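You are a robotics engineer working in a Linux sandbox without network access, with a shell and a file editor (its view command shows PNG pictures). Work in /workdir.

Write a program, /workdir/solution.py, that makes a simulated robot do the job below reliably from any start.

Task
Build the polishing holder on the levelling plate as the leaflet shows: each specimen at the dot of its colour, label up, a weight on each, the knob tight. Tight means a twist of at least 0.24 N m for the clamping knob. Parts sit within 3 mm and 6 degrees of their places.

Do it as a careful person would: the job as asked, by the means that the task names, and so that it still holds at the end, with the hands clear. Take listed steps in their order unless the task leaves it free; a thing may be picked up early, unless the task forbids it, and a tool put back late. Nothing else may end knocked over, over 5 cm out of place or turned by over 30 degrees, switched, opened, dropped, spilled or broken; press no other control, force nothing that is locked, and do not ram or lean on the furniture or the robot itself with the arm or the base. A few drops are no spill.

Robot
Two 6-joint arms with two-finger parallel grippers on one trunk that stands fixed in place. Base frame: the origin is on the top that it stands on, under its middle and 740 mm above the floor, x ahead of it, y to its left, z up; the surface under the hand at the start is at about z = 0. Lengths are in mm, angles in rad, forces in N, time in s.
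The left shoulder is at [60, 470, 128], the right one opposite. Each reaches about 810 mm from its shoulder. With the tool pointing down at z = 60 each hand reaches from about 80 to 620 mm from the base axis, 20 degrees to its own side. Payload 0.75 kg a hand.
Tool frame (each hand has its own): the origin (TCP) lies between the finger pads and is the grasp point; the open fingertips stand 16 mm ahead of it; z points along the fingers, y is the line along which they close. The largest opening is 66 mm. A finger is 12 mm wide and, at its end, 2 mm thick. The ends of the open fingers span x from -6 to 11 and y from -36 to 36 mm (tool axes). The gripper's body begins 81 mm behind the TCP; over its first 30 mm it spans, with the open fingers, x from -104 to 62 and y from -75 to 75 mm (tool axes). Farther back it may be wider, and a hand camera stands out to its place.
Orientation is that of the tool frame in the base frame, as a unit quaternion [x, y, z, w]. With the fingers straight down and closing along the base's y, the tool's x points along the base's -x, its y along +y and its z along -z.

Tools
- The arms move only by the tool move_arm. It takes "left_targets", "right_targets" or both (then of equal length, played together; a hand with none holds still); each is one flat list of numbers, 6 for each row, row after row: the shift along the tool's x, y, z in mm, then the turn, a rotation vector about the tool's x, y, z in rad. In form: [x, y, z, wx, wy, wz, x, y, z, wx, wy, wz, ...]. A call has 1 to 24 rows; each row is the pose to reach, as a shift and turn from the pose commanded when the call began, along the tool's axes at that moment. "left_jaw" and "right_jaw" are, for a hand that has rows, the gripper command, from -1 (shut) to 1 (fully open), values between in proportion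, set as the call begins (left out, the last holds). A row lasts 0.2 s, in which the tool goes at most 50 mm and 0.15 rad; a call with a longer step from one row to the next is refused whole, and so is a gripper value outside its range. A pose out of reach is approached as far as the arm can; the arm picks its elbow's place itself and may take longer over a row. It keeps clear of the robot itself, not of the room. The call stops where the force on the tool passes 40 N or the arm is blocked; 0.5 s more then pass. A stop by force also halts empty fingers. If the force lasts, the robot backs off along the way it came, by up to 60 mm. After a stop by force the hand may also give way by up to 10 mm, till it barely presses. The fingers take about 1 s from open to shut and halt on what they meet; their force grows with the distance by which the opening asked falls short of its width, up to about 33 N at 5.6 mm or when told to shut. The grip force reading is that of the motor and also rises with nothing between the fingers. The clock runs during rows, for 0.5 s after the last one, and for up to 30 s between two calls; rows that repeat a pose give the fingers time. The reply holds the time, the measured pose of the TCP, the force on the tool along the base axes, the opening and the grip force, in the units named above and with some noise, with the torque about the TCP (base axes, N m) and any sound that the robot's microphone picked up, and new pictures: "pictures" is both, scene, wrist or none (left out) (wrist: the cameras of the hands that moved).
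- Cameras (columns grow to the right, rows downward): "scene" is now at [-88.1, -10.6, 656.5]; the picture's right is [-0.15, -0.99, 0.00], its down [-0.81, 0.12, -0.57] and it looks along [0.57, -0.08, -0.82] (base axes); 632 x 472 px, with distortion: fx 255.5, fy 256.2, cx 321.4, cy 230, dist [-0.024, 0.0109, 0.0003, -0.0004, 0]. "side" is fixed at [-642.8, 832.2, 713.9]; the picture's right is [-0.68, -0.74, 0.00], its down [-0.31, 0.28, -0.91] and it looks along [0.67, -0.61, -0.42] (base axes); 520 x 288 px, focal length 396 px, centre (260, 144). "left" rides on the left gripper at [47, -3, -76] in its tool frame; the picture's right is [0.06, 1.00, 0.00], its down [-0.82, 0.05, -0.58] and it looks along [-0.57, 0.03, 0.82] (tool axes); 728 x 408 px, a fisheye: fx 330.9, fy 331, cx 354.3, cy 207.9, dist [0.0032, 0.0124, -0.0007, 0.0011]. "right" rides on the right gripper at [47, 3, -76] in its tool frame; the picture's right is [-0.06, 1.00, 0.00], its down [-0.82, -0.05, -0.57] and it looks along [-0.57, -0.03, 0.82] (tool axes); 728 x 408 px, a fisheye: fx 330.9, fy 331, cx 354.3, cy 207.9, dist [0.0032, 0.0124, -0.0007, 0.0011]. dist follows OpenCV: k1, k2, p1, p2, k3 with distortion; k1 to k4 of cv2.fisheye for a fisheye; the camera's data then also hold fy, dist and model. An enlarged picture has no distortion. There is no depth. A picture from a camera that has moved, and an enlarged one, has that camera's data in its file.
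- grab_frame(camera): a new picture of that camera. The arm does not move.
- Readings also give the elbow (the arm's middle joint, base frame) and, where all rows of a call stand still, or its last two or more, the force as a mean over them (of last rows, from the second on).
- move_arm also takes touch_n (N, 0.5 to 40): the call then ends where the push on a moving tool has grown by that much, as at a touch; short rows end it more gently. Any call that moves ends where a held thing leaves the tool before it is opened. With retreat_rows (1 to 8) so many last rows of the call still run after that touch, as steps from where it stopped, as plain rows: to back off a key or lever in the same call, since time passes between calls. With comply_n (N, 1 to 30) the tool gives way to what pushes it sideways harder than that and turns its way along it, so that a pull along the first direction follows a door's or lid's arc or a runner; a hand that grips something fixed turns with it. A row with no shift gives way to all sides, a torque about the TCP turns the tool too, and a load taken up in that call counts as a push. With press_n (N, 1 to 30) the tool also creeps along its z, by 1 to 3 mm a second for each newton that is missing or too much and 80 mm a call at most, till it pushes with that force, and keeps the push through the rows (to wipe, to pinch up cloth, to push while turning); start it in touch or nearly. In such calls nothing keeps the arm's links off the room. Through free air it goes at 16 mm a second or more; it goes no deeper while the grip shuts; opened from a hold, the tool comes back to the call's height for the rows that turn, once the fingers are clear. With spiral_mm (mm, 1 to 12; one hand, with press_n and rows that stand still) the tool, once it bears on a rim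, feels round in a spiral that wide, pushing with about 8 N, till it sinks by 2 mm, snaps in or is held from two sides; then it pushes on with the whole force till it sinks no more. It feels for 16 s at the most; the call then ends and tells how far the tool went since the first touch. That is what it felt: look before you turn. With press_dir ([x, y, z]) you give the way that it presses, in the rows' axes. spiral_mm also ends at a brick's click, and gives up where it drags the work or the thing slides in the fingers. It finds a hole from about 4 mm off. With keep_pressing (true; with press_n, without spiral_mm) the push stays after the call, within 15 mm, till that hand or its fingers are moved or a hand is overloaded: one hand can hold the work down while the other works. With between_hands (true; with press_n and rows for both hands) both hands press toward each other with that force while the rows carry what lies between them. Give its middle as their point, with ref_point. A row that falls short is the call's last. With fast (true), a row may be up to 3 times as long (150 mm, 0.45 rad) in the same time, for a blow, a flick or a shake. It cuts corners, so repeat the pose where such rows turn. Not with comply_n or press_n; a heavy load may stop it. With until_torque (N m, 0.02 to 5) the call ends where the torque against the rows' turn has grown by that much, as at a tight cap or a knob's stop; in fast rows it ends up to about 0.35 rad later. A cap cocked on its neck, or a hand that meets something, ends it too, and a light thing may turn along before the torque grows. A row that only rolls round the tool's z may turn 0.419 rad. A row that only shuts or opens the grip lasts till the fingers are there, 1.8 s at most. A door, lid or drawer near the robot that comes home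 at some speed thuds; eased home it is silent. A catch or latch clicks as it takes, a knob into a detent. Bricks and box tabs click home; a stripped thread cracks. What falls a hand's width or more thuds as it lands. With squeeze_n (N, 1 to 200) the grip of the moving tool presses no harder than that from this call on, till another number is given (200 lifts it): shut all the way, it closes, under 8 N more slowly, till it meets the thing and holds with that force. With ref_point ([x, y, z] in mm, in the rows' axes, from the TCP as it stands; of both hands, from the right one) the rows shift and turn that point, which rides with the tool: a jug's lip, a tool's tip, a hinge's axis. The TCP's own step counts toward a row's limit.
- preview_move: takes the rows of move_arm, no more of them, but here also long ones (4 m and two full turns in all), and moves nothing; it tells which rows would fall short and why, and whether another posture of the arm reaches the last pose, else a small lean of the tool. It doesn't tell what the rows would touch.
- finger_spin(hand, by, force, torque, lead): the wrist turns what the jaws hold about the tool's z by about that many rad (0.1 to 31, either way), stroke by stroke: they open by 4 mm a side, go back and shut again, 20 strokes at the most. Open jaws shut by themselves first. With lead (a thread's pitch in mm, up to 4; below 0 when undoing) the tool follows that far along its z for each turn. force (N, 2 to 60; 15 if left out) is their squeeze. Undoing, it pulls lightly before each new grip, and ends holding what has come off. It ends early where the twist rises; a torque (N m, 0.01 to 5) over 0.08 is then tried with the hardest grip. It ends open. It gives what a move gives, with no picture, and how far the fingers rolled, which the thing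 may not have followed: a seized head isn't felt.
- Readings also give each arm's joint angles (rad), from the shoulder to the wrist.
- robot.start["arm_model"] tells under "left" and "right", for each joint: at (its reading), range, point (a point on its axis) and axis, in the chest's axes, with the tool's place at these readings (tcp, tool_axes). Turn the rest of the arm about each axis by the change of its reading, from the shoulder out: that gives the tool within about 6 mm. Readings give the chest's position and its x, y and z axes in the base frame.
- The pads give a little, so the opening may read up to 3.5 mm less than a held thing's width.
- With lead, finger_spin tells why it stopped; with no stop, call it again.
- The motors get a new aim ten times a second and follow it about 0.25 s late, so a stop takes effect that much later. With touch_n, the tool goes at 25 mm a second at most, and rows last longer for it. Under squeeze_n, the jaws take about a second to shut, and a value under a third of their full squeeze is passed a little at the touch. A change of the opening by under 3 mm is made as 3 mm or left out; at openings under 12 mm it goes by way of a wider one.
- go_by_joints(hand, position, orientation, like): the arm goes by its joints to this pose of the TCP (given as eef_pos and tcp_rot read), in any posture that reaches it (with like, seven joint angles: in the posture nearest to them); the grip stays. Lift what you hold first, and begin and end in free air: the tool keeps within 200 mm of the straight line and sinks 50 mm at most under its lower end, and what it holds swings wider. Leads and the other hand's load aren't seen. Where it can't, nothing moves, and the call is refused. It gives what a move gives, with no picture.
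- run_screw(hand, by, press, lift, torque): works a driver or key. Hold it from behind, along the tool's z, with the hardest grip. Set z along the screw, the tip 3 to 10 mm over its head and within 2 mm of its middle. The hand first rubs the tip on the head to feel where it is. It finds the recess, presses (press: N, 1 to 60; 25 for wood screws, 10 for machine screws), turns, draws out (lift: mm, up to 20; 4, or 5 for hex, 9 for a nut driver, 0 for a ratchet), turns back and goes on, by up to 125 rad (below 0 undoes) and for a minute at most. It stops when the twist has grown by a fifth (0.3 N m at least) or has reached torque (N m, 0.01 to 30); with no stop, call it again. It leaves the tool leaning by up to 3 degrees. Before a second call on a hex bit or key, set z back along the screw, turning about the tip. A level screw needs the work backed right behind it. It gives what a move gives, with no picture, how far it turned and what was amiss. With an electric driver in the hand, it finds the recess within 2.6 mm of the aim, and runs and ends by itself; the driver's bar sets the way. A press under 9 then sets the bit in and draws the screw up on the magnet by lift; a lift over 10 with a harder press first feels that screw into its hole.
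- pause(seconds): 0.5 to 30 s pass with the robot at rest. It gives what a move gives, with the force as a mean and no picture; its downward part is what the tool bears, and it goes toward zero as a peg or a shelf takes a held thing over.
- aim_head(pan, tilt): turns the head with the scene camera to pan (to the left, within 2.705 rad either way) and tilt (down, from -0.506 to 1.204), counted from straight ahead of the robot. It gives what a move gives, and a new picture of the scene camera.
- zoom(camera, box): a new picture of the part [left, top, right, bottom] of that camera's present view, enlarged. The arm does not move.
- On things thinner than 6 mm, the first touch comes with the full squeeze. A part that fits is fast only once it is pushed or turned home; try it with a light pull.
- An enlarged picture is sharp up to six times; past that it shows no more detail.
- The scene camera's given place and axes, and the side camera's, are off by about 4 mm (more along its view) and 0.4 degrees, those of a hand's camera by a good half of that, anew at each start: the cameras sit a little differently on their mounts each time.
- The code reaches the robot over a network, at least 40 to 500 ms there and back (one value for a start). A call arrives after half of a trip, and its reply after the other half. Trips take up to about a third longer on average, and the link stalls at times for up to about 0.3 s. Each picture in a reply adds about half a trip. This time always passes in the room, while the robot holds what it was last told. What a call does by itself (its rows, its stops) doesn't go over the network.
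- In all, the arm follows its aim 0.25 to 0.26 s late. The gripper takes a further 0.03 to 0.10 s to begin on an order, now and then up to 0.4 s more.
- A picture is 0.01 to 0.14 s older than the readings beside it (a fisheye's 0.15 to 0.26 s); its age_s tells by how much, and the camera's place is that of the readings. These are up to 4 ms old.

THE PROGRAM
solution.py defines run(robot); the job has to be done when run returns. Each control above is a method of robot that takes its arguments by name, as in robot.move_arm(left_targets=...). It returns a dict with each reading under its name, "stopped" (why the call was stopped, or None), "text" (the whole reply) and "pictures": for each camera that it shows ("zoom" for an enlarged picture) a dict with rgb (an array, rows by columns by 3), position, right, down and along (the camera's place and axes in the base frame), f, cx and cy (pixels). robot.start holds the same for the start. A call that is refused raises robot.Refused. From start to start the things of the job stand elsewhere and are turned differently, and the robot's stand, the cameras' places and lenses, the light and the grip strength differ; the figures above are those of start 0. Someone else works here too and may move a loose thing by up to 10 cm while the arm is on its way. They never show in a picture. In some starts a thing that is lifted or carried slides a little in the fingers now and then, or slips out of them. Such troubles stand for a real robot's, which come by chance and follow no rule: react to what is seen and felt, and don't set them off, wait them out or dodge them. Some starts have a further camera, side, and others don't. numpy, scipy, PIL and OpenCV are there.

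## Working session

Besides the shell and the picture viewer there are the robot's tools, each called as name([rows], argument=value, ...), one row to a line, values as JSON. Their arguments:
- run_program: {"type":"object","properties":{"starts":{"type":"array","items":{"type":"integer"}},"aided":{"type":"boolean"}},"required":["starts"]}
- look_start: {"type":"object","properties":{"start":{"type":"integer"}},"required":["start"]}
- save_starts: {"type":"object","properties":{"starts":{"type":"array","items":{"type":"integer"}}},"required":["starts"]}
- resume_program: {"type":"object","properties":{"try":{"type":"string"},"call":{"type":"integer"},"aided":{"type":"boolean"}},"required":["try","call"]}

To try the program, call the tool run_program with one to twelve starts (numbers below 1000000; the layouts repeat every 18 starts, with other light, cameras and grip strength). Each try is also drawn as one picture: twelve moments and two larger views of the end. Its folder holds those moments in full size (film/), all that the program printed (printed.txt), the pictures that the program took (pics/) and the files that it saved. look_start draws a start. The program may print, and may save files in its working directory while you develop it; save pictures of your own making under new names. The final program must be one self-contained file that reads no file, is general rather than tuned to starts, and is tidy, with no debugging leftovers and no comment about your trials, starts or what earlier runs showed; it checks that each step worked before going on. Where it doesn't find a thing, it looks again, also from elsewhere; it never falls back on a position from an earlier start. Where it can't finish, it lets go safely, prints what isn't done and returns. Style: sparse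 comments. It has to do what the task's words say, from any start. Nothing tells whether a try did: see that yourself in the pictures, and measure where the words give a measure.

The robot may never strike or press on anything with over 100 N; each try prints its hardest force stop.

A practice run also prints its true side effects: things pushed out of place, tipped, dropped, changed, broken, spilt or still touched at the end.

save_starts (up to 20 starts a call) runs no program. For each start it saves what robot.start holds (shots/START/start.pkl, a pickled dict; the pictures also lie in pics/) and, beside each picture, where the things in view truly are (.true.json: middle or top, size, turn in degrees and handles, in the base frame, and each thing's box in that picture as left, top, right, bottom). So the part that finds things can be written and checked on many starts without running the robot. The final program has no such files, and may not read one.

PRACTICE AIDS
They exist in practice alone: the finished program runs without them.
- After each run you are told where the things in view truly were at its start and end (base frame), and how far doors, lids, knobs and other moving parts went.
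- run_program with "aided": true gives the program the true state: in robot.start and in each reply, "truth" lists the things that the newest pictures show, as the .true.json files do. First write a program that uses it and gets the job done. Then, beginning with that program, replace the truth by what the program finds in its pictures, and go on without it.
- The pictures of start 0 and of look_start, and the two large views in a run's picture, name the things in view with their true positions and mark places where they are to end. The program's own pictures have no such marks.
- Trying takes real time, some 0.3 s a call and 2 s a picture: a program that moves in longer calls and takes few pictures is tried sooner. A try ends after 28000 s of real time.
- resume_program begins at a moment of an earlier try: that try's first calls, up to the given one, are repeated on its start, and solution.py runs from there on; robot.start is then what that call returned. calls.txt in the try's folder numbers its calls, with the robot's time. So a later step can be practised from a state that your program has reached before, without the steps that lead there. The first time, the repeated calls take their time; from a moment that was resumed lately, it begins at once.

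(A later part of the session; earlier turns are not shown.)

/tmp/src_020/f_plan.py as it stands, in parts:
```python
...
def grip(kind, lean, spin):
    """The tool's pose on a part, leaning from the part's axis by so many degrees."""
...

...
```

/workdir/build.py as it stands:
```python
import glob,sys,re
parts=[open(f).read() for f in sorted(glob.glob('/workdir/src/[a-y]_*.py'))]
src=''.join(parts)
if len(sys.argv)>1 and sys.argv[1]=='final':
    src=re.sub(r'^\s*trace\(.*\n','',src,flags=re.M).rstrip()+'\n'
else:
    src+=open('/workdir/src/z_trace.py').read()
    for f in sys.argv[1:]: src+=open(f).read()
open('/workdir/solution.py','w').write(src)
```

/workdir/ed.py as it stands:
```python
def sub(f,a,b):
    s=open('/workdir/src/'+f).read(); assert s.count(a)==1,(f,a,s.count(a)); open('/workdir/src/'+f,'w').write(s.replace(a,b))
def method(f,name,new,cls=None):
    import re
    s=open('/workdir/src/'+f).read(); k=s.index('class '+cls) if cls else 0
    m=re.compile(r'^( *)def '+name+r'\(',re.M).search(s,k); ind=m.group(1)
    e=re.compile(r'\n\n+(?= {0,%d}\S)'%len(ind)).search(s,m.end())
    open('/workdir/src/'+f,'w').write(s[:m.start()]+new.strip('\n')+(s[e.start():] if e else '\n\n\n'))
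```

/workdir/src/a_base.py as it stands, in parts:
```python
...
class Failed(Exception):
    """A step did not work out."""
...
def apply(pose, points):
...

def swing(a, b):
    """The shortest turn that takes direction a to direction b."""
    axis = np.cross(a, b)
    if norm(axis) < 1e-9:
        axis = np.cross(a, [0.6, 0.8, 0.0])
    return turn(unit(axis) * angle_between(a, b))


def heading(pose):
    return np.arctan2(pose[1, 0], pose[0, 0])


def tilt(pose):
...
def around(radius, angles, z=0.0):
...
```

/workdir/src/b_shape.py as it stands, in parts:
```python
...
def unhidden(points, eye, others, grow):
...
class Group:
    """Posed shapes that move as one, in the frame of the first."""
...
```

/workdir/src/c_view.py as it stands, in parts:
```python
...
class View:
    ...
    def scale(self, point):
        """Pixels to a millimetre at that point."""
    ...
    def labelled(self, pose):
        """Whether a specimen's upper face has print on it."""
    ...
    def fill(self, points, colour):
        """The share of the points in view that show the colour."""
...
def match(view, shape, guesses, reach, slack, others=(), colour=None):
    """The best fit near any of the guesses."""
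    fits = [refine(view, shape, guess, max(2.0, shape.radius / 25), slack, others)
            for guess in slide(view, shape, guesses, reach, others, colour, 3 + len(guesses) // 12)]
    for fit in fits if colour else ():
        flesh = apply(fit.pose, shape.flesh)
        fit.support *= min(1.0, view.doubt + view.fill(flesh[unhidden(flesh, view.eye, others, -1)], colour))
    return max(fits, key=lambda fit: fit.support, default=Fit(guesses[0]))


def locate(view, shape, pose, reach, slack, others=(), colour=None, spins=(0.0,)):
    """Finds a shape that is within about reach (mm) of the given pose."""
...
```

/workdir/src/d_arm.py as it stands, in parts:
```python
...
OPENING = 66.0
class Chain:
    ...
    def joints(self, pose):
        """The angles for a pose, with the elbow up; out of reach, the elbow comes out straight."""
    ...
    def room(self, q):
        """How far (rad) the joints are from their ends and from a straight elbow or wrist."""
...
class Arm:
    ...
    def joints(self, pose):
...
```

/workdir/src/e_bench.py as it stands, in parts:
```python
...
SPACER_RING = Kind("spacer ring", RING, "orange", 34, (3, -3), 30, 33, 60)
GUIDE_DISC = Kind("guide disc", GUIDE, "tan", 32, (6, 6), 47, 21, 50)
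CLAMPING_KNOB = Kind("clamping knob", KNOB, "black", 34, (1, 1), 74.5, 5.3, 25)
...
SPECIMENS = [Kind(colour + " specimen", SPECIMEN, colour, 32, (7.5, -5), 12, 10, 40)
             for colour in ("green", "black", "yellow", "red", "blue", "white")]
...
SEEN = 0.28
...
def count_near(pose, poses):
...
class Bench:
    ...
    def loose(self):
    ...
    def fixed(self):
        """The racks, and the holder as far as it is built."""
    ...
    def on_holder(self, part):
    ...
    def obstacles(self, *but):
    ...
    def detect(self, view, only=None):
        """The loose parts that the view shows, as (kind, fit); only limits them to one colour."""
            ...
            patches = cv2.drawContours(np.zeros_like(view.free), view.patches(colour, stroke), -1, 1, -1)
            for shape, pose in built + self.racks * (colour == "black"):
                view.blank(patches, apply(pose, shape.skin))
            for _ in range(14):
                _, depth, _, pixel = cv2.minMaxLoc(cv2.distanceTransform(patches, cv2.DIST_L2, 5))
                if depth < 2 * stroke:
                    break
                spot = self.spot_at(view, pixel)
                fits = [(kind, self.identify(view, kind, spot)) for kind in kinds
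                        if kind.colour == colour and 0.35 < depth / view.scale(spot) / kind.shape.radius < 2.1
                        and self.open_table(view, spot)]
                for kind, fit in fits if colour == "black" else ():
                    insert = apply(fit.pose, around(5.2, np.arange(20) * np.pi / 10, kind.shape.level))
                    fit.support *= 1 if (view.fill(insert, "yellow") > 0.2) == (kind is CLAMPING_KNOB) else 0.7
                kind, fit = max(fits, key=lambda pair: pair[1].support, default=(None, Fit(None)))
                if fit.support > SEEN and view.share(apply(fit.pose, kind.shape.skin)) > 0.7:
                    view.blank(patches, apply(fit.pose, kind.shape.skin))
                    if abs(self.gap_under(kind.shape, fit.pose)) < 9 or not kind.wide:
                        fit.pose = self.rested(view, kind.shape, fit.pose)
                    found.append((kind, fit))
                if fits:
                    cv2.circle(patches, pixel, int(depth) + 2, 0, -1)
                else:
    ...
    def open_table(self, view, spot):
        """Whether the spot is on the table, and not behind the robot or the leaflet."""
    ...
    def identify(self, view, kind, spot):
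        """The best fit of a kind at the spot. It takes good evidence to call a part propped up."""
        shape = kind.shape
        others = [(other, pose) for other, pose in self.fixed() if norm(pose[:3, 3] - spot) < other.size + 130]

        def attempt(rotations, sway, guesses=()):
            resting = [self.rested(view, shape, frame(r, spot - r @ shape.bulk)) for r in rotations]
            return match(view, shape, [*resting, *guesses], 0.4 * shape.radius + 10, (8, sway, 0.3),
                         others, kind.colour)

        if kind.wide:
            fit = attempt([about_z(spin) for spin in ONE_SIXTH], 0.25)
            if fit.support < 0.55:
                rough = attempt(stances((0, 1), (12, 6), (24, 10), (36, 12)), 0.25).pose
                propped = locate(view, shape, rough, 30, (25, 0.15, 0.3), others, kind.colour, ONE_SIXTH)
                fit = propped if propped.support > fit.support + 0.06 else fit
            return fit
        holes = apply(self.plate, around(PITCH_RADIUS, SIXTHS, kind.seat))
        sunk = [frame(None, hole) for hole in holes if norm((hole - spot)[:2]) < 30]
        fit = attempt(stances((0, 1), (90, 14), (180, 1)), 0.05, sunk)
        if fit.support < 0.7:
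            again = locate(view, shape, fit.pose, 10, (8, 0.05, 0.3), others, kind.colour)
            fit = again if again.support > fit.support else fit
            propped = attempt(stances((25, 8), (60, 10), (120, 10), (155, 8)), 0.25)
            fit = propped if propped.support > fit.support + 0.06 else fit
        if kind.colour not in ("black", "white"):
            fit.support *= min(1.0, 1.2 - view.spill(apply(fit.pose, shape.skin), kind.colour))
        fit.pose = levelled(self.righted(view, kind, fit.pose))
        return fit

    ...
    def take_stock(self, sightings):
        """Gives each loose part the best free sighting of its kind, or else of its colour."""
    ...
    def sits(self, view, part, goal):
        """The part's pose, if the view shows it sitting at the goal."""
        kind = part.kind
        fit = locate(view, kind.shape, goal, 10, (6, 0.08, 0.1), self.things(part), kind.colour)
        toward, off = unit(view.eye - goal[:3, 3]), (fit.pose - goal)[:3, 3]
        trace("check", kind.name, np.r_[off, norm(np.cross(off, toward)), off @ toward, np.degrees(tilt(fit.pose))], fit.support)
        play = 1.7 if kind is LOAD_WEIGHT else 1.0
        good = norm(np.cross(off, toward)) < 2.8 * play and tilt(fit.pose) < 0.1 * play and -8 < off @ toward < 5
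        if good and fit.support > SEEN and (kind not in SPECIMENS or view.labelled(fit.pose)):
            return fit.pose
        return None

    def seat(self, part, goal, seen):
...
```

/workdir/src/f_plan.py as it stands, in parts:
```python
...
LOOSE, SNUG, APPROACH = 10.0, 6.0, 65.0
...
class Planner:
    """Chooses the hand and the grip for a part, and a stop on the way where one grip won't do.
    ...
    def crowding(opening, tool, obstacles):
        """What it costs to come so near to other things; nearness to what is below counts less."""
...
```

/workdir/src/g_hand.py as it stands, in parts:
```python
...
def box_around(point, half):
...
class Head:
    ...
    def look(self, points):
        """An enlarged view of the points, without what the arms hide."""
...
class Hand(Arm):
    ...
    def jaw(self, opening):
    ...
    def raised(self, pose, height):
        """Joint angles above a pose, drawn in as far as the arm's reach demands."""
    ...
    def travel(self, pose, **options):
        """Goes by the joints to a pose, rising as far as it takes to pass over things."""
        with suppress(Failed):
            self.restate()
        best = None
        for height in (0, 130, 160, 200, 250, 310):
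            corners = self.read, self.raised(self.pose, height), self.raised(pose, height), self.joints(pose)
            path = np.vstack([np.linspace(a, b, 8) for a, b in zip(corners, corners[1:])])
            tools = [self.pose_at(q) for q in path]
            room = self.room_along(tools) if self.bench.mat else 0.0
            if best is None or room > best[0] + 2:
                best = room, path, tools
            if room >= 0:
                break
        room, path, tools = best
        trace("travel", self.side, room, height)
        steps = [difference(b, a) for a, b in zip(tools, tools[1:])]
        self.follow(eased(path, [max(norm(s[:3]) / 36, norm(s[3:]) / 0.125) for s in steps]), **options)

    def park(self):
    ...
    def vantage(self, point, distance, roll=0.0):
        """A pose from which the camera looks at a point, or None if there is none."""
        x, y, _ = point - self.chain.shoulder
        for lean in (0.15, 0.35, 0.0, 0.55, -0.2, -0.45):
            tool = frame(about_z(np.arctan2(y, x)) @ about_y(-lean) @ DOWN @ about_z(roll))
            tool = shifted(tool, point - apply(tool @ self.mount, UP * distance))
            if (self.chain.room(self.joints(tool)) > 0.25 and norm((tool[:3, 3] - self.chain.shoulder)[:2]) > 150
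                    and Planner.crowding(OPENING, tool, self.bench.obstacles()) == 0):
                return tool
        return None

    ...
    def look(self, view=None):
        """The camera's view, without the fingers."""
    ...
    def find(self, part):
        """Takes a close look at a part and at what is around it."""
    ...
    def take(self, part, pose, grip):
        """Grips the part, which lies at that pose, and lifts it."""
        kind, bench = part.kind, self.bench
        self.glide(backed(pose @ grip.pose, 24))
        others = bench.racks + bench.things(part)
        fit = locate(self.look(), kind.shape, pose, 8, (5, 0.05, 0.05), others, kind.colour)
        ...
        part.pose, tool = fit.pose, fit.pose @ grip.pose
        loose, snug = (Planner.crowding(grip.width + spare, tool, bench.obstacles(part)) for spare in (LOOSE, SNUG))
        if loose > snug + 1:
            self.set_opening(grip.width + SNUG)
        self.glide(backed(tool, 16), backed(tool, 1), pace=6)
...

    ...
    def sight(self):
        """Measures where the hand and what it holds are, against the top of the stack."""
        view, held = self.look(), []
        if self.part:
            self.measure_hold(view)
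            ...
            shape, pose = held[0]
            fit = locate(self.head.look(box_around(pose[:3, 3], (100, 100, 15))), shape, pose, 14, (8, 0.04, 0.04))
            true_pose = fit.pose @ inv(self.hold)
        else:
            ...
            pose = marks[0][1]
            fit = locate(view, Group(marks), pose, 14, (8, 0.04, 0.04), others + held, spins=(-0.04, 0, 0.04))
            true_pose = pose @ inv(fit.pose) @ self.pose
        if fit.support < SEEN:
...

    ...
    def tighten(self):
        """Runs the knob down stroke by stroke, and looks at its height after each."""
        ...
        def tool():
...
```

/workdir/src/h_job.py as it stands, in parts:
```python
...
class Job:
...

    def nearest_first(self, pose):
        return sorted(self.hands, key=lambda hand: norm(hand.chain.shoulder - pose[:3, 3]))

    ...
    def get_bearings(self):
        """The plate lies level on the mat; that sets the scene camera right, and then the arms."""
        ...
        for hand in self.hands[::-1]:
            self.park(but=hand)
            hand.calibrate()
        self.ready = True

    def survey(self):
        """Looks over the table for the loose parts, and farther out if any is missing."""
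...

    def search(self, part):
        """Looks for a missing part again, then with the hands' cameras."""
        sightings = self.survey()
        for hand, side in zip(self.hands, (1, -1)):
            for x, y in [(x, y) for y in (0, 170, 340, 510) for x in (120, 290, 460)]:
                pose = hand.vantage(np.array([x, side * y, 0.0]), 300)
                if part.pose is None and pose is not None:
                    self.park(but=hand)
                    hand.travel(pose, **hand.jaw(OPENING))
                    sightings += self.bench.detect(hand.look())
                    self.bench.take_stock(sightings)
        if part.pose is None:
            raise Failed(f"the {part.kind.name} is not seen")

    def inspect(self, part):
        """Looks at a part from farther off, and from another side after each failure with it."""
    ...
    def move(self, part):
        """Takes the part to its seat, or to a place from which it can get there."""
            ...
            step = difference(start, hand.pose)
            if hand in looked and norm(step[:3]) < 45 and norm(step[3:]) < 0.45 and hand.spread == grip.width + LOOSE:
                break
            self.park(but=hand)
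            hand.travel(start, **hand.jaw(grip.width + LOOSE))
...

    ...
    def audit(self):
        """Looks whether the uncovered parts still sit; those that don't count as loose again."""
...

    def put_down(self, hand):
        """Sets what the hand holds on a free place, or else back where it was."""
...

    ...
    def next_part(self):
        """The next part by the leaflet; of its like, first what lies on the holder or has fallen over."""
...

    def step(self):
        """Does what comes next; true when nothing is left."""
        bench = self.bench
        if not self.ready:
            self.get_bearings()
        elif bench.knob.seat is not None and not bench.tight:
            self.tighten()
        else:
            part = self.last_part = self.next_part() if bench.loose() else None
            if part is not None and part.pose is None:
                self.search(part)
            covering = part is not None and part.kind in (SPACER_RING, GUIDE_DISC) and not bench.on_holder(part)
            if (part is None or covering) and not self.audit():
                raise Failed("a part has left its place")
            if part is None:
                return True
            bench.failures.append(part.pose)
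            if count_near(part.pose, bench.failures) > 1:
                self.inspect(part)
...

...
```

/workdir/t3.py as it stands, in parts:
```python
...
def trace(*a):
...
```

```bash
cd /workdir && python3 - <<'E'
from ed import *
s=open('src/a_base.py').read()
a=s.index('def swing'); b=s.index('def heading')
open('src/a_base.py','w').write(s[:a]+s[b:])
sub('c_view.py','''        flesh = apply(fit.pose, shape.flesh)
        fit.support *= min(1.0, view.doubt + view.fill(flesh[unhidden(flesh, view.eye, others, -1)], colour))
''','''        flesh = apply(fit.pose, shape.flesh)
        flesh = flesh[unhidden(flesh, view.eye, others, -1)]
        fit.support *= min(1.0, view.doubt + view.fill(flesh, colour))
''')
sub('e_bench.py','''                fits = [(kind, self.identify(view, kind, spot)) for kind in kinds
                        if kind.colour == colour and 0.35 < depth / view.scale(spot) / kind.shape.radius < 2.1
                        and self.open_table(view, spot)]
                for kind, fit in fits if colour == "black" else ():
                    insert = apply(fit.pose, around(5.2, np.arange(20) * np.pi / 10, kind.shape.level))
                    fit.support *= 1 if (view.fill(insert, "yellow") > 0.2) == (kind is CLAMPING_KNOB) else 0.7
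''','''                radius = depth / view.scale(spot)
                fits = [(kind, self.identify(view, kind, spot)) for kind in kinds
                        if kind.colour == colour and 0.35 < radius / kind.shape.radius < 2.1
                        and self.open_table(view, spot)]
                for kind, fit in fits if colour == "black" else ():
                    insert = apply(fit.pose, around(5.2, np.arange(20) * np.pi / 10, kind.shape.level))
                    if (view.fill(insert, "yellow") > 0.2) != (kind is CLAMPING_KNOB):
                        fit.support *= 0.7
''')
sub('e_bench.py','''        others = [(other, pose) for other, pose in self.fixed() if norm(pose[:3, 3] - spot) < other.size + 130]
''','''        others = [(other, pose) for other, pose in self.fixed()
                  if norm(pose[:3, 3] - spot) < other.size + 130]
''')
sub('e_bench.py','''        good = norm(np.cross(off, toward)) < 2.8 * play and tilt(fit.pose) < 0.1 * play and -8 < off @ toward < 5
        if good and fit.support > SEEN and (kind not in SPECIMENS or view.labelled(fit.pose)):
            return fit.pose
        return None
''','''        there = fit.support > SEEN and norm(np.cross(off, toward)) < 2.8 * play and -8 < off @ toward < 5
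        upright = tilt(fit.pose) < 0.1 * play and (kind not in SPECIMENS or view.labelled(fit.pose))
        return fit.pose if there and upright else None
''')
sub('g_hand.py','''        best = None
        for height in (0, 130, 160, 200, 250, 310):
            corners = self.read, self.raised(self.pose, height), self.raised(pose, height), self.joints(pose)
            path = np.vstack([np.linspace(a, b, 8) for a, b in zip(corners, corners[1:])])
''','''        best = None
        for height in (0, 130, 160, 200, 250, 310):
            stops = self.read, self.raised(self.pose, height), self.raised(pose, height), self.joints(pose)
            path = np.vstack([np.linspace(a, b, 8) for a, b in zip(stops, stops[1:])])
''')
sub('g_hand.py','''        room, path, tools = best
        trace("travel", self.side, room, height)
''','''        path, tools = best[1:]
        trace("travel", self.side, best[0], height)
''')
sub('g_hand.py','''            if (self.chain.room(self.joints(tool)) > 0.25 and norm((tool[:3, 3] - self.chain.shoulder)[:2]) > 150
                    and Planner''','''            out = norm((tool[:3, 3] - self.chain.shoulder)[:2])
            if (out > 150 and self.chain.room(self.joints(tool)) > 0.25
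                    and Planner''')
sub('g_hand.py','''        loose, snug = (Planner.crowding(grip.width + spare, tool, bench.obstacles(part)) for spare in (LOOSE, SNUG))
''','''        loose, snug = (Planner.crowding(grip.width + spare, tool, bench.obstacles(part))
                       for spare in (LOOSE, SNUG))
''')
sub('g_hand.py','''            fit = locate(self.head.look(box_around(pose[:3, 3], (100, 100, 15))), shape, pose, 14, (8, 0.04, 0.04))
''','''            from_above = self.head.look(box_around(pose[:3, 3], (100, 100, 15)))
            fit = locate(from_above, shape, pose, 14, slack)
''')
sub('g_hand.py','''            fit = locate(view, Group(marks), pose, 14, (8, 0.04, 0.04), others + held, spins=(-0.04, 0, 0.04))
''','''            fit = locate(view, Group(marks), pose, 14, slack, others + held, spins=(-0.04, 0, 0.04))
''')
sub('g_hand.py','''        view, held = self.look(), []
''','''        view, held, slack = self.look(), [], (8, 0.04, 0.04)
''')
sub('h_job.py','''            if hand in looked and norm(step[:3]) < 45 and norm(step[3:]) < 0.45 and hand.spread == grip.width + LOOSE:
                break
''','''            near = norm(step[:3]) < 45 and norm(step[3:]) < 0.45
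            if near and hand in looked and hand.spread == grip.width + LOOSE:
                break
''')
method('h_job.py','step','''    def step(self):
        """Does what comes next; true when nothing is left."""
        bench = self.bench
        if not self.ready:
            self.get_bearings()
        elif bench.knob.seat is not None and not bench.tight:
            hand = self.nearest_first(bench.plate)[0]
            self.park(but=hand)
            hand.tighten()
        elif bench.loose():
            self.last_part = self.next_part()
            self.advance(self.last_part)
        else:
            self.last_part = None
            self.confirm()
            return True
        return False
''')
method('h_job.py','tighten','''    def advance(self, part):
        """Finds the part and moves it; the specimens are checked before they are covered."""
        bench = self.bench
        if part.pose is None:
            self.search(part)
        if part.kind in (SPACER_RING, GUIDE_DISC) and not bench.on_holder(part):
            self.confirm()
        bench.failures.append(part.pose)
        if count_near(part.pose, bench.failures) > 1:
            self.inspect(part)
        self.move(part)
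        bench.failures.pop()
''')
sub('h_job.py','''    def put_down(self, hand):''','''    def confirm(self):
        if not self.audit():
            raise Failed("a part has left its place")

    def put_down(self, hand):''')
method('h_job.py','search','''    def search(self, part):
        """Looks for a missing part again, then with the hands' cameras."""
        sightings = self.survey()
        for hand, side in zip(self.hands, (1, -1)):
            for y, x in product((0, 170, 340, 510), (120, 290, 460)):
                pose = hand.vantage(np.array([x, side * y, 0.0]), 300)
                if part.pose is None and pose is not None:
                    with suppress(Failed):
                        sightings += self.bench.detect(self.bring(hand, pose).look())
                        self.bench.take_stock(sightings)
        if part.pose is None:
            raise Failed(f"the {part.kind.name} is not seen")
''')
sub('h_job.py','''                self.park(but=hand)
                hand.travel(pose, **hand.jaw(OPENING))
                return hand.find(part)
''','''                return self.bring(hand, pose).find(part)
''')
sub('h_job.py','''                self.park(but=hand)
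                hand.travel(pose, **hand.jaw(OPENING))
                return hand.sight()
''','''                return self.bring(hand, pose).sight()
''')
sub('h_job.py','''            self.park(but=hand)
            hand.travel(start, **hand.jaw(grip.width + LOOSE))
''','''            self.bring(hand, start, grip.width + LOOSE)
''')
sub('h_job.py','''    def nearest_first(''','''    def bring(self, hand, pose, opening=OPENING):
        """Takes one hand to a pose, with the other out of its way."""
        self.park(but=hand)
        hand.travel(pose, **hand.jaw(opening))
        return hand

    def nearest_first(''')
E
sed -n '/def advance/,/def view_holder(/p;/def step/,/def finish/p' src/h_job.py; grep -n swing *.py | grep -v solution | head -3
```

```text
    def advance(self, part):
        """Finds the part and moves it; the specimens are checked before they are covered."""
        bench = self.bench
        if part.pose is None:
            self.search(part)
        if part.kind in (SPACER_RING, GUIDE_DISC) and not bench.on_holder(part):
            self.confirm()
        bench.failures.append(part.pose)
        if count_near(part.pose, bench.failures) > 1:
            self.inspect(part)
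        self.move(part)
        bench.failures.pop()

    def view_holder(self):
    def step(self):
        """Does what comes next; true when nothing is left."""
        bench = self.bench
        if not self.ready:
            self.get_bearings()
        elif bench.knob.seat is not None and not bench.tight:
            hand = self.nearest_first(bench.plate)[0]
            self.park(but=hand)
            hand.tighten()
        elif bench.loose():
            self.last_part = self.next_part()
            self.advance(self.last_part)
        else:
            self.last_part = None
            self.confirm()
            return True
        return False

    def finish(self):
```

```bash
cd /workdir && python3 build.py && python3 -c "import solution" && echo ok
```

```text
ok
```

run_program(starts=[101,104,107,110,114,118,120,121,123,127,130,133])

```text
start 101: the program ran to its end; ended at 947 s after 507 calls; force stops 0; side effects: none; picture: runs/024_start101/film.png
truly, at the start (base frame, mm): specimen disc middle [253.0, 195.0, 20.0], turned -90.0 degrees; guide disc middle [438.0, 362.0, 19.0], turned -1.0 degrees; spacer ring middle [5.0, 140.0, 6.0], turned -19.0 degrees; green specimen middle [258.0, -240.0, 20.0], turned -90.0 degrees; load weight middle [320.0, -170.0, 32.0], turned -90.0 degrees; black specimen middle [151.0, -153.0, 16.0], turned 10.0 degrees; load weight middle [320.0, -240.0, 32.0], turned -90.0 degrees; yellow specimen middle [27.0, -282.0, 12.0], turned -153.0 degrees; load weight middle [303.0, -345.0, 31.0], turned 156.0 degrees; red specimen middle [258.0, -310.0, 20.0], turned -90.0 degrees; load weight middle [406.0, -180.0, 31.0], turned -122.0 degrees; blue specimen middle [62.0, -215.0, 12.0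], turned -51.0 degrees; load weight middle [415.0, -256.0, 31.0], turned -48.0 degrees; white specimen middle [222.0, -181.0, 20.0], turned 25.0 degrees; load weight middle [348.0, -350.0, 31.0], turned 70.0 degrees; clamping knob middle [269.0, 342.0, 17.0], turned -67.0 degrees
truly, at the end (base frame, mm): specimen disc middle [270.0, -11.0, 32.0], turned -150.0 degrees; guide disc middle [270.0, -11.0, 67.0], turned -30.0 degrees; spacer ring middle [270.0, -11.0, 50.0], turned 56.0 degrees; green specimen middle [270.0, -66.0, 32.0], turned -77.0 degrees; load weight middle [271.0, 45.0, 67.0], turned 131.0 degrees; black specimen middle [319.0, -38.0, 32.0], turned -49.0 degrees; load weight middle [318.0, -39.0, 67.0], turned -52.0 degrees; yellow specimen middle [319.0, 18.0, 32.0], turned -100.0 degrees; load weight middle [269.0, -67.0, 67.0], turned -175.0 degrees; red specimen middle [270.0, 46.0, 32.0], turned 169.0 degrees; load weight middle [319.0, 17.0, 67.0], turned 22.0 degrees; blue specimen middle [221.0, 18.0, 32.0], turned -106.0 degrees; load weight middle [222.0, 18.0, 67.0], turned -34.0 degrees; white specimen middle [222.0, -38.0, 32.0], turned 46.0 degrees; load weight middle [221.0, -38.0, 67.0], turned 111.0 degrees; clamping knob middle [270.0, -10.0, 87.0], turned -109.0 degrees
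Trouble: the left arm stopped: stopped in row 7 (left hand): the held thing left the tool; the commanded pose is now the measured one
The holder is built.

start 104: the program ran to its end; ended at 877 s after 487 calls; force stops 0; side effects: none; picture: runs/024_start104/film.png
truly, at the start (base frame, mm): specimen disc middle [253.0, 195.0, 20.0], turned -90.0 degrees; guide disc middle [462.0, 286.0, 19.0], turned -93.0 degrees; spacer ring middle [67.0, 262.0, 6.0], turned 19.0 degrees; green specimen middle [265.0, -293.0, 20.0], turned -41.0 degrees; load weight middle [319.0, -134.0, 31.0], turned -176.0 degrees; black specimen middle [72.0, -148.0, 12.0], turned 27.0 degrees; load weight middle [320.0, -240.0, 32.0], turned -90.0 degrees; yellow specimen middle [14.0, -237.0, 12.0], turned 2.0 degrees; load weight middle [339.0, -385.0, 31.0], turned -39.0 degrees; red specimen middle [261.0, -353.0, 20.0], turned 61.0 degrees; load weight middle [431.0, -211.0, 31.0], turned -25.0 degrees; blue specimen middle [206.0, -262.0, 20.0], turned 104.0 degrees; load weight middle [441.0, -263.0, 31.0], turned 53.0 degrees; white specimen middle [258.0, -170.0, 20.0], turned -90.0 degrees; load weight middle [418.0, -320.0, 31.0], turned -152.0 degrees; clamping knob middle [272.0, 319.0, 17.0], turned 142.0 degrees
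truly, at the end (base frame, mm): specimen disc middle [270.0, -12.0, 32.0], turned -90.0 degrees; guide disc middle [270.0, -11.0, 67.0], turned -151.0 degrees; spacer ring middle [270.0, -12.0, 50.0], turned 60.0 degrees; green specimen middle [270.0, -68.0, 32.0], turned -19.0 degrees; load weight middle [271.0, 44.0, 67.0], turned 77.0 degrees; black specimen middle [318.0, -40.0, 32.0], turned 42.0 degrees; load weight middle [319.0, 16.0, 67.0], turned 93.0 degrees; yellow specimen middle [319.0, 16.0, 32.0], turned 60.0 degrees; load weight middle [222.0, 17.0, 67.0], turned -11.0 degrees; red specimen middle [270.0, 44.0, 32.0], turned -30.0 degrees; load weight middle [221.0, -39.0, 67.0], turned 16.0 degrees; blue specimen middle [221.0, 16.0, 32.0], turned 90.0 degrees; load weight middle [318.0, -40.0, 67.0], turned 94.0 degrees; white specimen middle [221.0, -40.0, 32.0], turned -74.0 degrees; load weight middle [269.0, -68.0, 67.0], turned -128.0 degrees; clamping knob middle [270.0, -11.0, 87.0], turned 112.0 degrees
The holder is built.

start 107: the program ran to its end; ended at 777 s after 461 calls; force stops 0; side effects: none; picture: runs/024_start107/film.png
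truly, at the start (base frame, mm): specimen disc middle [253.0, 195.0, 20.0], turned -90.0 degrees; guide disc middle [425.0, 343.0, 19.0], turned 174.0 degrees; spacer ring middle [72.0, 220.0, 6.0], turned 63.0 degrees; green specimen middle [218.0, -228.0, 20.0], turned -177.0 degrees; load weight middle [320.0, -170.0, 32.0], turned -90.0 degrees; black specimen middle [151.0, -140.0, 16.0], turned -114.0 degrees; load weight middle [320.0, -240.0, 32.0], turned -90.0 degrees; yellow specimen middle [195.0, -310.0, 20.0], turned -90.0 degrees; load weight middle [315.0, -365.0, 31.0], turned -17.0 degrees; red specimen middle [265.0, -338.0, 20.0], turned -115.0 degrees; load weight middle [415.0, -160.0, 31.0], turned -164.0 degrees; blue specimen middle [99.0, -228.0, 12.0], turned 108.0 degrees; load weight middle [380.0, -240.0, 32.0], turned -90.0 degrees; white specimen middle [271.0, -154.0, 20.0], turned 87.0 degrees; load weight middle [440.0, -289.0, 31.0], turned 121.0 degrees; clamping knob middle [227.0, 355.0, 17.0], turned 141.0 degrees
truly, at the end (base frame, mm): specimen disc middle [270.0, -10.0, 32.0], turned -91.0 degrees; guide disc middle [270.0, -10.0, 67.0], turned 150.0 degrees; spacer ring middle [270.0, -11.0, 50.0], turned 86.0 degrees; green specimen middle [269.0, -66.0, 32.0], turned -165.0 degrees; load weight middle [319.0, 18.0, 67.0], turned 78.0 degrees; black specimen middle [318.0, -39.0, 32.0], turned -175.0 degrees; load weight middle [270.0, 47.0, 67.0], turned 166.0 degrees; yellow specimen middle [319.0, 17.0, 32.0], turned 20.0 degrees; load weight middle [222.0, -38.0, 67.0], turned 42.0 degrees; red specimen middle [271.0, 46.0, 32.0], turned 150.0 degrees; load weight middle [318.0, -38.0, 67.0], turned -137.0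 degrees; blue specimen middle [222.0, 18.0, 32.0], turned 55.0 degrees; load weight middle [221.0, 18.0, 67.0], turned -85.0 degrees; white specimen middle [221.0, -37.0, 32.0], turned 134.0 degrees; load weight middle [269.0, -66.0, 67.0], turned 153.0 degrees; clamping knob middle [270.0, -10.0, 87.0], turned 108.0 degrees
The holder is built.

start 110: the program ran to its end; ended at 988 s after 568 calls; force stops 0; side effects: none; picture: runs/024_start110/film.png
truly, at the start (base frame, mm): specimen disc middle [210.0, 189.0, 20.0], turned -92.0 degrees; guide disc middle [435.0, 311.0, 19.0], turned -120.0 degrees; spacer ring middle [213.0, 349.0, 14.0], turned 31.0 degrees; green specimen middle [225.0, -238.0, 20.0], turned -168.0 degrees; load weight middle [320.0, -170.0, 32.0], turned -90.0 degrees; black specimen middle [118.0, -156.0, 12.0], turned 150.0 degrees; load weight middle [320.0, -240.0, 32.0], turned -90.0 degrees; yellow specimen middle [205.0, -383.0, 20.0], turned 104.0 degrees; load weight middle [320.0, -310.0, 32.0], turned -90.0 degrees; red specimen middle [295.0, -377.0, 20.0], turned -88.0 degrees; load weight middle [380.0, -170.0, 32.0], turned -90.0 degrees; blue specimen middle [88.0, -244.0, 12.0], turned 32.0 degrees; load weight middle [462.0, -264.0, 31.0], turned -57.0 degrees; white specimen middle [274.0, -161.0, 20.0], turned 75.0 degrees; load weight middle [360.0, -386.0, 31.0], turned -114.0 degrees; clamping knob middle [274.0, 380.0, 14.0], turned 136.0 degrees
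truly, at the end (base frame, mm): specimen disc middle [270.0, -10.0, 32.0], turned -90.0 degrees; guide disc middle [270.0, -11.0, 67.0], turned -150.0 degrees; spacer ring middle [270.0, -10.0, 50.0], turned 8.0 degrees; green specimen middle [270.0, -67.0, 32.0], turned -157.0 degrees; load weight middle [271.0, 45.0, 67.0], turned 145.0 degrees; black specimen middle [318.0, -38.0, 32.0], turned 172.0 degrees; load weight middle [221.0, -39.0, 67.0], turned -56.0 degrees; yellow specimen middle [319.0, 17.0, 32.0], turned -132.0 degrees; load weight middle [318.0, -39.0, 67.0], turned -46.0 degrees; red specimen middle [270.0, 46.0, 32.0], turned 163.0 degrees; load weight middle [221.0, 17.0, 67.0], turned -86.0 degrees; blue specimen middle [221.0, 18.0, 32.0], turned -22.0 degrees; load weight middle [319.0, 17.0, 67.0], turned -146.0 degrees; white specimen middle [222.0, -38.0, 32.0], turned 131.0 degrees; load weight middle [269.0, -67.0, 67.0], turned -62.0 degrees; clamping knob middle [270.0, -10.0, 87.0], turned -118.0 degrees
The holder is built.

start 114: the program ran to its end; ended at 946 s after 719 calls; force stops 0; side effects: none; picture: runs/024_start114/film.png
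truly, at the start (base frame, mm): specimen disc middle [253.0, 195.0, 20.0], turned -90.0 degrees; guide disc middle [461.0, 348.0, 19.0], turned -49.0 degrees; spacer ring middle [52.0, 158.0, 6.0], turned -97.0 degrees; green specimen middle [226.0, -288.0, 20.0], turned -32.0 degrees; load weight middle [316.0, -134.0, 31.0], turned 65.0 degrees; black specimen middle [111.0, -38.0, 12.0], turned -43.0 degrees; load weight middle [320.0, -240.0, 32.0], turned -90.0 degrees; yellow specimen middle [178.0, -350.0, 20.0], turned -118.0 degrees; load weight middle [340.0, -371.0, 31.0], turned 98.0 degrees; red specimen middle [276.0, -360.0, 20.0], turned -56.0 degrees; load weight middle [458.0, -164.0, 31.0], turned -53.0 degrees; blue specimen middle [122.0, -286.0, 12.0], turned -102.0 degrees; load weight middle [437.0, -277.0, 31.0], turned -161.0 degrees; white specimen middle [266.0, -172.0, 20.0], turned 86.0 degrees; load weight middle [407.0, -342.0, 31.0], turned 70.0 degrees; clamping knob middle [244.0, 334.0, 17.0], turned 66.0 degrees
truly, at the end (base frame, mm): specimen disc middle [270.0, -10.0, 32.0], turned -90.0 degrees; guide disc middle [461.0, 348.0, 19.0], turned -49.0 degrees; spacer ring middle [-43.0, 165.0, 6.0], turned -89.0 degrees; green specimen middle [270.0, -66.0, 32.0], turned -16.0 degrees; load weight middle [316.0, -134.0, 31.0], turned 65.0 degrees; black specimen middle [318.0, -38.0, 32.0], turned -57.0 degrees; load weight middle [320.0, -240.0, 32.0], turned -90.0 degrees; yellow specimen middle [318.0, 18.0, 32.0], turned -26.0 degrees; load weight middle [340.0, -371.0, 31.0], turned 98.0 degrees; red specimen middle [270.0, 45.0, 32.0], turned -163.0 degrees; load weight middle [458.0, -164.0, 31.0], turned -53.0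 degrees; blue specimen middle [221.0, 18.0, 32.0], turned -148.0 degrees; load weight middle [437.0, -277.0, 31.0], turned -161.0 degrees; white specimen middle [222.0, -39.0, 32.0], turned 108.0 degrees; load weight middle [407.0, -342.0, 31.0], turned 70.0 degrees; clamping knob middle [244.0, 334.0, 17.0], turned 66.0 degrees
Trouble: the spacer ring has moved
Trouble: the spacer ring is not seen
Trouble: the spacer ring is not seen
Trouble: the spacer ring is not seen
Trouble: the spacer ring is not seen
Trouble: the spacer ring is not seen
Trouble: the spacer ring is not seen
Trouble: the spacer ring is not seen
Not done: spacer ring not in place, guide disc not in place, clamping knob not in place, load weight not in place, load weight not in place, load weight not in place, load weight not in place, load weight not in place, load weight not in place, knob not tight

start 118: the program ran to its end; ended at 902 s after 505 calls; force stops 0; side effects: none; picture: runs/024_start118/film.png
truly, at the start (base frame, mm): specimen disc middle [253.0, 95.0, 20.0], turned -90.0 degrees; guide disc middle [459.0, 187.0, 19.0], turned 94.0 degrees; spacer ring middle [335.0, 281.0, 11.0], turned -98.0 degrees; green specimen middle [258.0, -340.0, 20.0], turned -90.0 degrees; load weight middle [280.0, -293.0, 20.0], turned 143.0 degrees; black specimen middle [41.0, -133.0, 12.0], turned -146.0 degrees; load weight middle [320.0, -340.0, 32.0], turned -90.0 degrees; yellow specimen middle [14.0, -284.0, 12.0], turned 163.0 degrees; load weight middle [294.0, -393.0, 31.0], turned 48.0 degrees; red specimen middle [276.0, -463.0, 20.0], turned -55.0 degrees; load weight middle [408.0, -213.0, 31.0], turned 71.0 degrees; blue specimen middle [190.0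, -290.0, 20.0], turned 98.0 degrees; load weight middle [380.0, -340.0, 32.0], turned -90.0 degrees; white specimen middle [252.0, -269.0, 20.0], turned -91.0 degrees; load weight middle [422.0, -405.0, 31.0], turned 109.0 degrees; clamping knob middle [261.0, 257.0, 17.0], turned -44.0 degrees
truly, at the end (base frame, mm): specimen disc middle [270.0, -110.0, 32.0], turned -90.0 degrees; guide disc middle [270.0, -111.0, 67.0], turned 90.0 degrees; spacer ring middle [270.0, -111.0, 50.0], turned 127.0 degrees; green specimen middle [270.0, -167.0, 32.0], turned -62.0 degrees; load weight middle [270.0, -55.0, 67.0], turned 55.0 degrees; black specimen middle [319.0, -139.0, 32.0], turned -116.0 degrees; load weight middle [222.0, -83.0, 67.0], turned -85.0 degrees; yellow specimen middle [319.0, -82.0, 32.0], turned -143.0 degrees; load weight middle [319.0, -83.0, 67.0], turned 165.0 degrees; red specimen middle [269.0, -55.0, 32.0], turned -118.0 degrees; load weight middle [270.0, -167.0, 67.0], turned 96.0 degrees; blue specimen middle [221.0, -82.0, 32.0], turned 72.0 degrees; load weight middle [319.0, -139.0, 67.0], turned -37.0 degrees; white specimen middle [222.0, -138.0, 32.0], turned -70.0 degrees; load weight middle [222.0, -138.0, 67.0], turned 149.0 degrees; clamping knob middle [270.0, -111.0, 87.0], turned 127.0 degrees
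Trouble: no way to take the load weight
The holder is built.

start 120: the program ran to its end; ended at 1023 s after 507 calls; force stops 0; side effects: none; picture: runs/024_start120/film.png
truly, at the start (base frame, mm): specimen disc middle [253.0, 195.0, 20.0], turned -90.0 degrees; guide disc middle [403.0, 288.0, 19.0], turned -90.0 degrees; spacer ring middle [6.0, 266.0, 6.0], turned -121.0 degrees; green specimen middle [219.0, -245.0, 20.0], turned 52.0 degrees; load weight middle [320.0, -170.0, 32.0], turned -90.0 degrees; black specimen middle [122.0, -115.0, 12.0], turned -69.0 degrees; load weight middle [320.0, -240.0, 32.0], turned -90.0 degrees; yellow specimen middle [47.0, -271.0, 12.0], turned -173.0 degrees; load weight middle [286.0, -356.0, 31.0], turned 168.0 degrees; red specimen middle [216.0, -336.0, 20.0], turned -72.0 degrees; load weight middle [498.0, -161.0, 12.0], turned -158.0 degrees; blue specimen middle [36.0, -81.0, 12.0], turned 100.0 degrees; load weight middle [380.0, -240.0, 32.0], turned -90.0 degrees; white specimen middle [202.0, -174.0, 20.0], turned 152.0 degrees; load weight middle [380.0, -310.0, 32.0], turned -90.0 degrees; clamping knob middle [283.0, 367.0, 17.0], turned -148.0 degrees
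truly, at the end (base frame, mm): specimen disc middle [270.0, -11.0, 32.0], turned -90.0 degrees; guide disc middle [270.0, -11.0, 67.0], turned -150.0 degrees; spacer ring middle [270.0, -11.0, 50.0], turned -87.0 degrees; green specimen middle [270.0, -67.0, 32.0], turned 54.0 degrees; load weight middle [319.0, 18.0, 67.0], turned 55.0 degrees; black specimen middle [319.0, -39.0, 32.0], turned -48.0 degrees; load weight middle [221.0, 17.0, 67.0], turned -97.0 degrees; yellow specimen middle [319.0, 17.0, 32.0], turned -78.0 degrees; load weight middle [318.0, -40.0, 67.0], turned -144.0 degrees; red specimen middle [269.0, 45.0, 32.0], turned 158.0 degrees; load weight middle [270.0, 45.0, 67.0], turned 132.0 degrees; blue specimen middle [221.0, 17.0, 32.0], turned 119.0 degrees; load weight middle [221.0, -39.0, 67.0], turned -58.0 degrees; white specimen middle [221.0, -40.0, 32.0], turned 176.0 degrees; load weight middle [269.0, -66.0, 67.0], turned -63.0 degrees; clamping knob middle [270.0, -10.0, 87.0], turned 172.0 degrees
Trouble: the right arm stopped: stopped in row 7 (right hand): the held thing left the tool; the commanded pose is now the measured one
The holder is built.

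start 121: the program ran to its end; ended at 933 s after 511 calls; force stops 0; side effects: none; picture: runs/024_start121/film.png
truly, at the start (base frame, mm): specimen disc middle [253.0, 195.0, 20.0], turned -90.0 degrees; guide disc middle [470.0, 328.0, 19.0], turned -82.0 degrees; spacer ring middle [94.0, 192.0, 6.0], turned -91.0 degrees; green specimen middle [258.0, -240.0, 20.0], turned -90.0 degrees; load weight middle [320.0, -170.0, 32.0], turned -90.0 degrees; black specimen middle [41.0, -115.0, 12.0], turned -70.0 degrees; load weight middle [320.0, -240.0, 32.0], turned -90.0 degrees; yellow specimen middle [236.0, -361.0, 20.0], turned 169.0 degrees; load weight middle [314.0, -352.0, 31.0], turned -178.0 degrees; red specimen middle [258.0, -310.0, 20.0], turned -90.0 degrees; load weight middle [371.0, -85.0, 31.0], turned 173.0 degrees; blue specimen middle [48.0, -309.0, 12.0], turned 94.0 degrees; load weight middle [380.0, -240.0, 32.0], turned -90.0 degrees; white specimen middle [258.0, -170.0, 20.0], turned -90.0 degrees; load weight middle [512.0, -314.0, 12.0], turned -46.0 degrees; clamping knob middle [325.0, 382.0, 13.0], turned -126.0 degrees
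truly, at the end (base frame, mm): specimen disc middle [268.0, -7.0, 32.0], turned -91.0 degrees; guide disc middle [268.0, -6.0, 67.0], turned -151.0 degrees; spacer ring middle [268.0, -6.0, 50.0], turned -66.0 degrees; green specimen middle [267.0, -63.0, 32.0], turned -65.0 degrees; load weight middle [269.0, 50.0, 67.0], turned 138.0 degrees; black specimen middle [316.0, -36.0, 32.0], turned -43.0 degrees; load weight middle [220.0, 23.0, 67.0], turned -86.0 degrees; yellow specimen middle [317.0, 20.0, 32.0], turned -71.0 degrees; load weight middle [219.0, -33.0, 67.0], turned -120.0 degrees; red specimen middle [270.0, 50.0, 32.0], turned 165.0 degrees; load weight middle [317.0, 21.0, 67.0], turned 177.0 degrees; blue specimen middle [220.0, 23.0, 32.0], turned 47.0 degrees; load weight middle [316.0, -35.0, 67.0], turned -61.0 degrees; white specimen middle [220.0, -34.0, 32.0], turned -71.0 degrees; load weight middle [267.0, -62.0, 67.0], turned -35.0 degrees; clamping knob middle [268.0, -6.0, 87.0], turned -25.0 degrees
Trouble: the right arm stopped: stopped in row 8 (right hand): the held thing left the tool; the commanded pose is now the measured one
The holder is built.

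start 123: the program ran to its end; ended at 905 s after 487 calls; force stops 0; side effects: none; picture: runs/024_start123/film.png
truly, at the start (base frame, mm): specimen disc middle [253.0, 195.0, 20.0], turned -90.0 degrees; guide disc middle [461.0, 364.0, 19.0], turned -112.0 degrees; spacer ring middle [93.0, 147.0, 6.0], turned -21.0 degrees; green specimen middle [216.0, -241.0, 20.0], turned 54.0 degrees; load weight middle [344.0, -96.0, 33.0], turned 15.0 degrees; black specimen middle [66.0, -56.0, 12.0], turned 174.0 degrees; load weight middle [320.0, -240.0, 32.0], turned -90.0 degrees; yellow specimen middle [99.0, -291.0, 12.0], turned -73.0 degrees; load weight middle [320.0, -310.0, 32.0], turned -90.0 degrees; red specimen middle [189.0, -342.0, 20.0], turned 9.0 degrees; load weight middle [472.0, -137.0, 20.0], turned -23.0 degrees; blue specimen middle [55.0, -165.0, 12.0], turned -175.0 degrees; load weight middle [380.0, -240.0, 32.0], turned -90.0 degrees; white specimen middle [258.0, -170.0, 20.0], turned -90.0 degrees; load weight middle [380.0, -310.0, 32.0], turned -90.0 degrees; clamping knob middle [296.0, 349.0, 17.0], turned 67.0 degrees
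truly, at the end (base frame, mm): specimen disc middle [270.0, -11.0, 32.0], turned -90.0 degrees; guide disc middle [269.0, -10.0, 67.0], turned -150.0 degrees; spacer ring middle [270.0, -11.0, 50.0], turned -6.0 degrees; green specimen middle [270.0, -67.0, 32.0], turned 58.0 degrees; load weight middle [270.0, 45.0, 67.0], turned 125.0 degrees; black specimen middle [319.0, -38.0, 32.0], turned -35.0 degrees; load weight middle [319.0, 18.0, 67.0], turned 44.0 degrees; yellow specimen middle [318.0, 18.0, 32.0], turned -6.0 degrees; load weight middle [221.0, -39.0, 67.0], turned -47.0 degrees; red specimen middle [269.0, 45.0, 32.0], turned -127.0 degrees; load weight middle [318.0, -39.0, 67.0], turned -18.0 degrees; blue specimen middle [221.0, 18.0, 32.0], turned 116.0 degrees; load weight middle [269.0, -66.0, 67.0], turned -80.0 degrees; white specimen middle [221.0, -39.0, 32.0], turned -68.0 degrees; load weight middle [221.0, 18.0, 67.0], turned -76.0 degrees; clamping knob middle [270.0, -10.0, 87.0], turned 21.0 degrees
The holder is built.

start 127: the program ran to its end; ended at 849 s after 481 calls; force stops 0; side effects: none; picture: runs/024_start127/film.png
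truly, at the start (base frame, mm): specimen disc middle [253.0, 95.0, 20.0], turned -90.0 degrees; guide disc middle [447.0, 237.0, 19.0], turned 128.0 degrees; spacer ring middle [209.0, 257.0, 14.0], turned 81.0 degrees; green specimen middle [258.0, -340.0, 20.0], turned -90.0 degrees; load weight middle [320.0, -270.0, 32.0], turned -90.0 degrees; black specimen middle [100.0, -234.0, 12.0], turned -4.0 degrees; load weight middle [320.0, -340.0, 32.0], turned -90.0 degrees; yellow specimen middle [242.0, -469.0, 20.0], turned -132.0 degrees; load weight middle [320.0, -410.0, 32.0], turned -90.0 degrees; red specimen middle [258.0, -410.0, 20.0], turned -90.0 degrees; load weight middle [397.0, -162.0, 31.0], turned 177.0 degrees; blue specimen middle [152.0, -355.0, 16.0], turned 152.0 degrees; load weight middle [418.0, -337.0, 31.0], turned -19.0 degrees; white specimen middle [258.0, -270.0, 20.0], turned -90.0 degrees; load weight middle [380.0, -410.0, 32.0], turned -90.0 degrees; clamping knob middle [294.0, 237.0, 17.0], turned -139.0 degrees
truly, at the end (base frame, mm): specimen disc middle [271.0, -112.0, 32.0], turned -92.0 degrees; guide disc middle [271.0, -112.0, 67.0], turned 149.0 degrees; spacer ring middle [271.0, -113.0, 50.0], turned -100.0 degrees; green specimen middle [269.0, -168.0, 32.0], turned -69.0 degrees; load weight middle [320.0, -85.0, 67.0], turned 12.0 degrees; black specimen middle [318.0, -142.0, 32.0], turned 14.0 degrees; load weight middle [272.0, -56.0, 67.0], turned -140.0 degrees; yellow specimen middle [320.0, -86.0, 32.0], turned 14.0 degrees; load weight middle [223.0, -84.0, 67.0], turned -69.0 degrees; red specimen middle [272.0, -56.0, 32.0], turned -173.0 degrees; load weight middle [269.0, -168.0, 67.0], turned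 -172.0 degrees; blue specimen middle [224.0, -82.0, 32.0], turned 72.0 degrees; load weight middle [222.0, -139.0, 67.0], turned 22.0 degrees; white specimen middle [221.0, -139.0, 32.0], turned -86.0 degrees; load weight middle [319.0, -142.0, 67.0], turned -27.0 degrees; clamping knob middle [271.0, -112.0, 87.0], turned -7.0 degrees
Trouble: the right arm stopped: out of reach
The holder is built.

start 130: the program ran to its end; ended at 871 s after 508 calls; force stops 0; side effects: none; picture: runs/024_start130/film.png
truly, at the start (base frame, mm): specimen disc middle [253.0, 195.0, 20.0], turned -90.0 degrees; guide disc middle [462.0, 330.0, 19.0], turned 167.0 degrees; spacer ring middle [268.0, 376.0, 12.0], turned 8.0 degrees; green specimen middle [246.0, -228.0, 20.0], turned -56.0 degrees; load weight middle [320.0, -170.0, 32.0], turned -90.0 degrees; black specimen middle [195.0, -170.0, 20.0], turned -90.0 degrees; load weight middle [320.0, -240.0, 32.0], turned -90.0 degrees; yellow specimen middle [200.0, -357.0, 20.0], turned -163.0 degrees; load weight middle [320.0, -310.0, 32.0], turned -90.0 degrees; red specimen middle [254.0, -384.0, 20.0], turned 94.0 degrees; load weight middle [460.0, -199.0, 31.0], turned -154.0 degrees; blue specimen middle [195.0, -267.0, 20.0], turned -91.0 degrees; load weight middle [452.0, -292.0, 31.0], turned 68.0 degrees; white specimen middle [263.0, -140.0, 20.0], turned 106.0 degrees; load weight middle [466.0, -347.0, 31.0], turned 130.0 degrees; clamping knob middle [285.0, 325.0, 17.0], turned -90.0 degrees
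truly, at the end (base frame, mm): specimen disc middle [273.0, -15.0, 32.0], turned -94.0 degrees; guide disc middle [274.0, -15.0, 67.0], turned 86.0 degrees; spacer ring middle [274.0, -16.0, 50.0], turned -60.0 degrees; green specimen middle [269.0, -71.0, 32.0], turned -62.0 degrees; load weight middle [278.0, 41.0, 67.0], turned 124.0 degrees; black specimen middle [320.0, -46.0, 32.0], turned -58.0 degrees; load weight middle [325.0, 9.0, 67.0], turned 57.0 degrees; yellow specimen middle [324.0, 9.0, 32.0], turned -24.0 degrees; load weight middle [320.0, -47.0, 67.0], turned -50.0 degrees; red specimen middle [278.0, 41.0, 32.0], turned -14.0 degrees; load weight middle [227.0, 16.0, 67.0], turned -151.0 degrees; blue specimen middle [227.0, 16.0, 32.0], turned -133.0 degrees; load weight middle [269.0, -71.0, 67.0], turned 104.0 degrees; white specimen middle [223.0, -39.0, 32.0], turned 132.0 degrees; load weight middle [223.0, -40.0, 67.0], turned 177.0 degrees; clamping knob middle [273.0, -15.0, 87.0], turned 163.0 degrees
Trouble: the yellow specimen has moved
The holder is built.

start 133: the program ran to its end; ended at 1027 s after 568 calls; force stops 0; side effects: none; picture: runs/024_start133/film.png
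truly, at the start (base frame, mm): specimen disc middle [212.0, 253.0, 20.0], turned 180.0 degrees; guide disc middle [471.0, 367.0, 19.0], turned 71.0 degrees; spacer ring middle [236.0, 427.0, 12.0], turned -98.0 degrees; green specimen middle [258.0, -190.0, 20.0], turned -90.0 degrees; load weight middle [320.0, -120.0, 32.0], turned -90.0 degrees; black specimen middle [188.0, -168.0, 20.0], turned 162.0 degrees; load weight middle [320.0, -190.0, 32.0], turned -90.0 degrees; yellow specimen middle [154.0, -305.0, 17.0], turned -52.0 degrees; load weight middle [331.0, -336.0, 31.0], turned -138.0 degrees; red specimen middle [216.0, -350.0, 17.0], turned -60.0 degrees; load weight middle [359.0, -86.0, 31.0], turned 92.0 degrees; blue specimen middle [46.0, -169.0, 12.0], turned -76.0 degrees; load weight middle [432.0, -228.0, 31.0], turned -9.0 degrees; white specimen middle [258.0, -120.0, 20.0], turned -90.0 degrees; load weight middle [427.0, -306.0, 31.0], turned 25.0 degrees; clamping knob middle [285.0, 375.0, 17.0], turned -90.0 degrees
truly, at the end (base frame, mm): specimen disc middle [271.0, 40.0, 32.0], turned 150.0 degrees; guide disc middle [270.0, 40.0, 67.0], turned 30.0 degrees; spacer ring middle [271.0, 41.0, 50.0], turned -111.0 degrees; green specimen middle [271.0, -16.0, 32.0], turned -86.0 degrees; load weight middle [270.0, 96.0, 67.0], turned -172.0 degrees; black specimen middle [319.0, 12.0, 32.0], turned -156.0 degrees; load weight middle [319.0, 68.0, 67.0], turned 113.0 degrees; yellow specimen middle [319.0, 69.0, 32.0], turned 159.0 degrees; load weight middle [319.0, 12.0, 67.0], turned -49.0 degrees; red specimen middle [271.0, 97.0, 32.0], turned 117.0 degrees; load weight middle [222.0, 68.0, 67.0], turned 90.0 degrees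; blue specimen middle [222.0, 69.0, 32.0], turned -98.0 degrees; load weight middle [222.0, 11.0, 67.0], turned 31.0 degrees; white specimen middle [223.0, 12.0, 32.0], turned -68.0 degrees; load weight middle [270.0, -17.0, 67.0], turned 57.0 degrees; clamping knob middle [270.0, 40.0, 87.0], turned -116.0 degrees
Trouble: the right arm stopped: stopped in row 7 (right hand): the held thing left the tool; the commanded pose is now the measured one
Trouble: the right arm stopped: stopped in row 7 (right hand): the held thing left the tool; the commanded pose is now the measured one
The holder is built.
```

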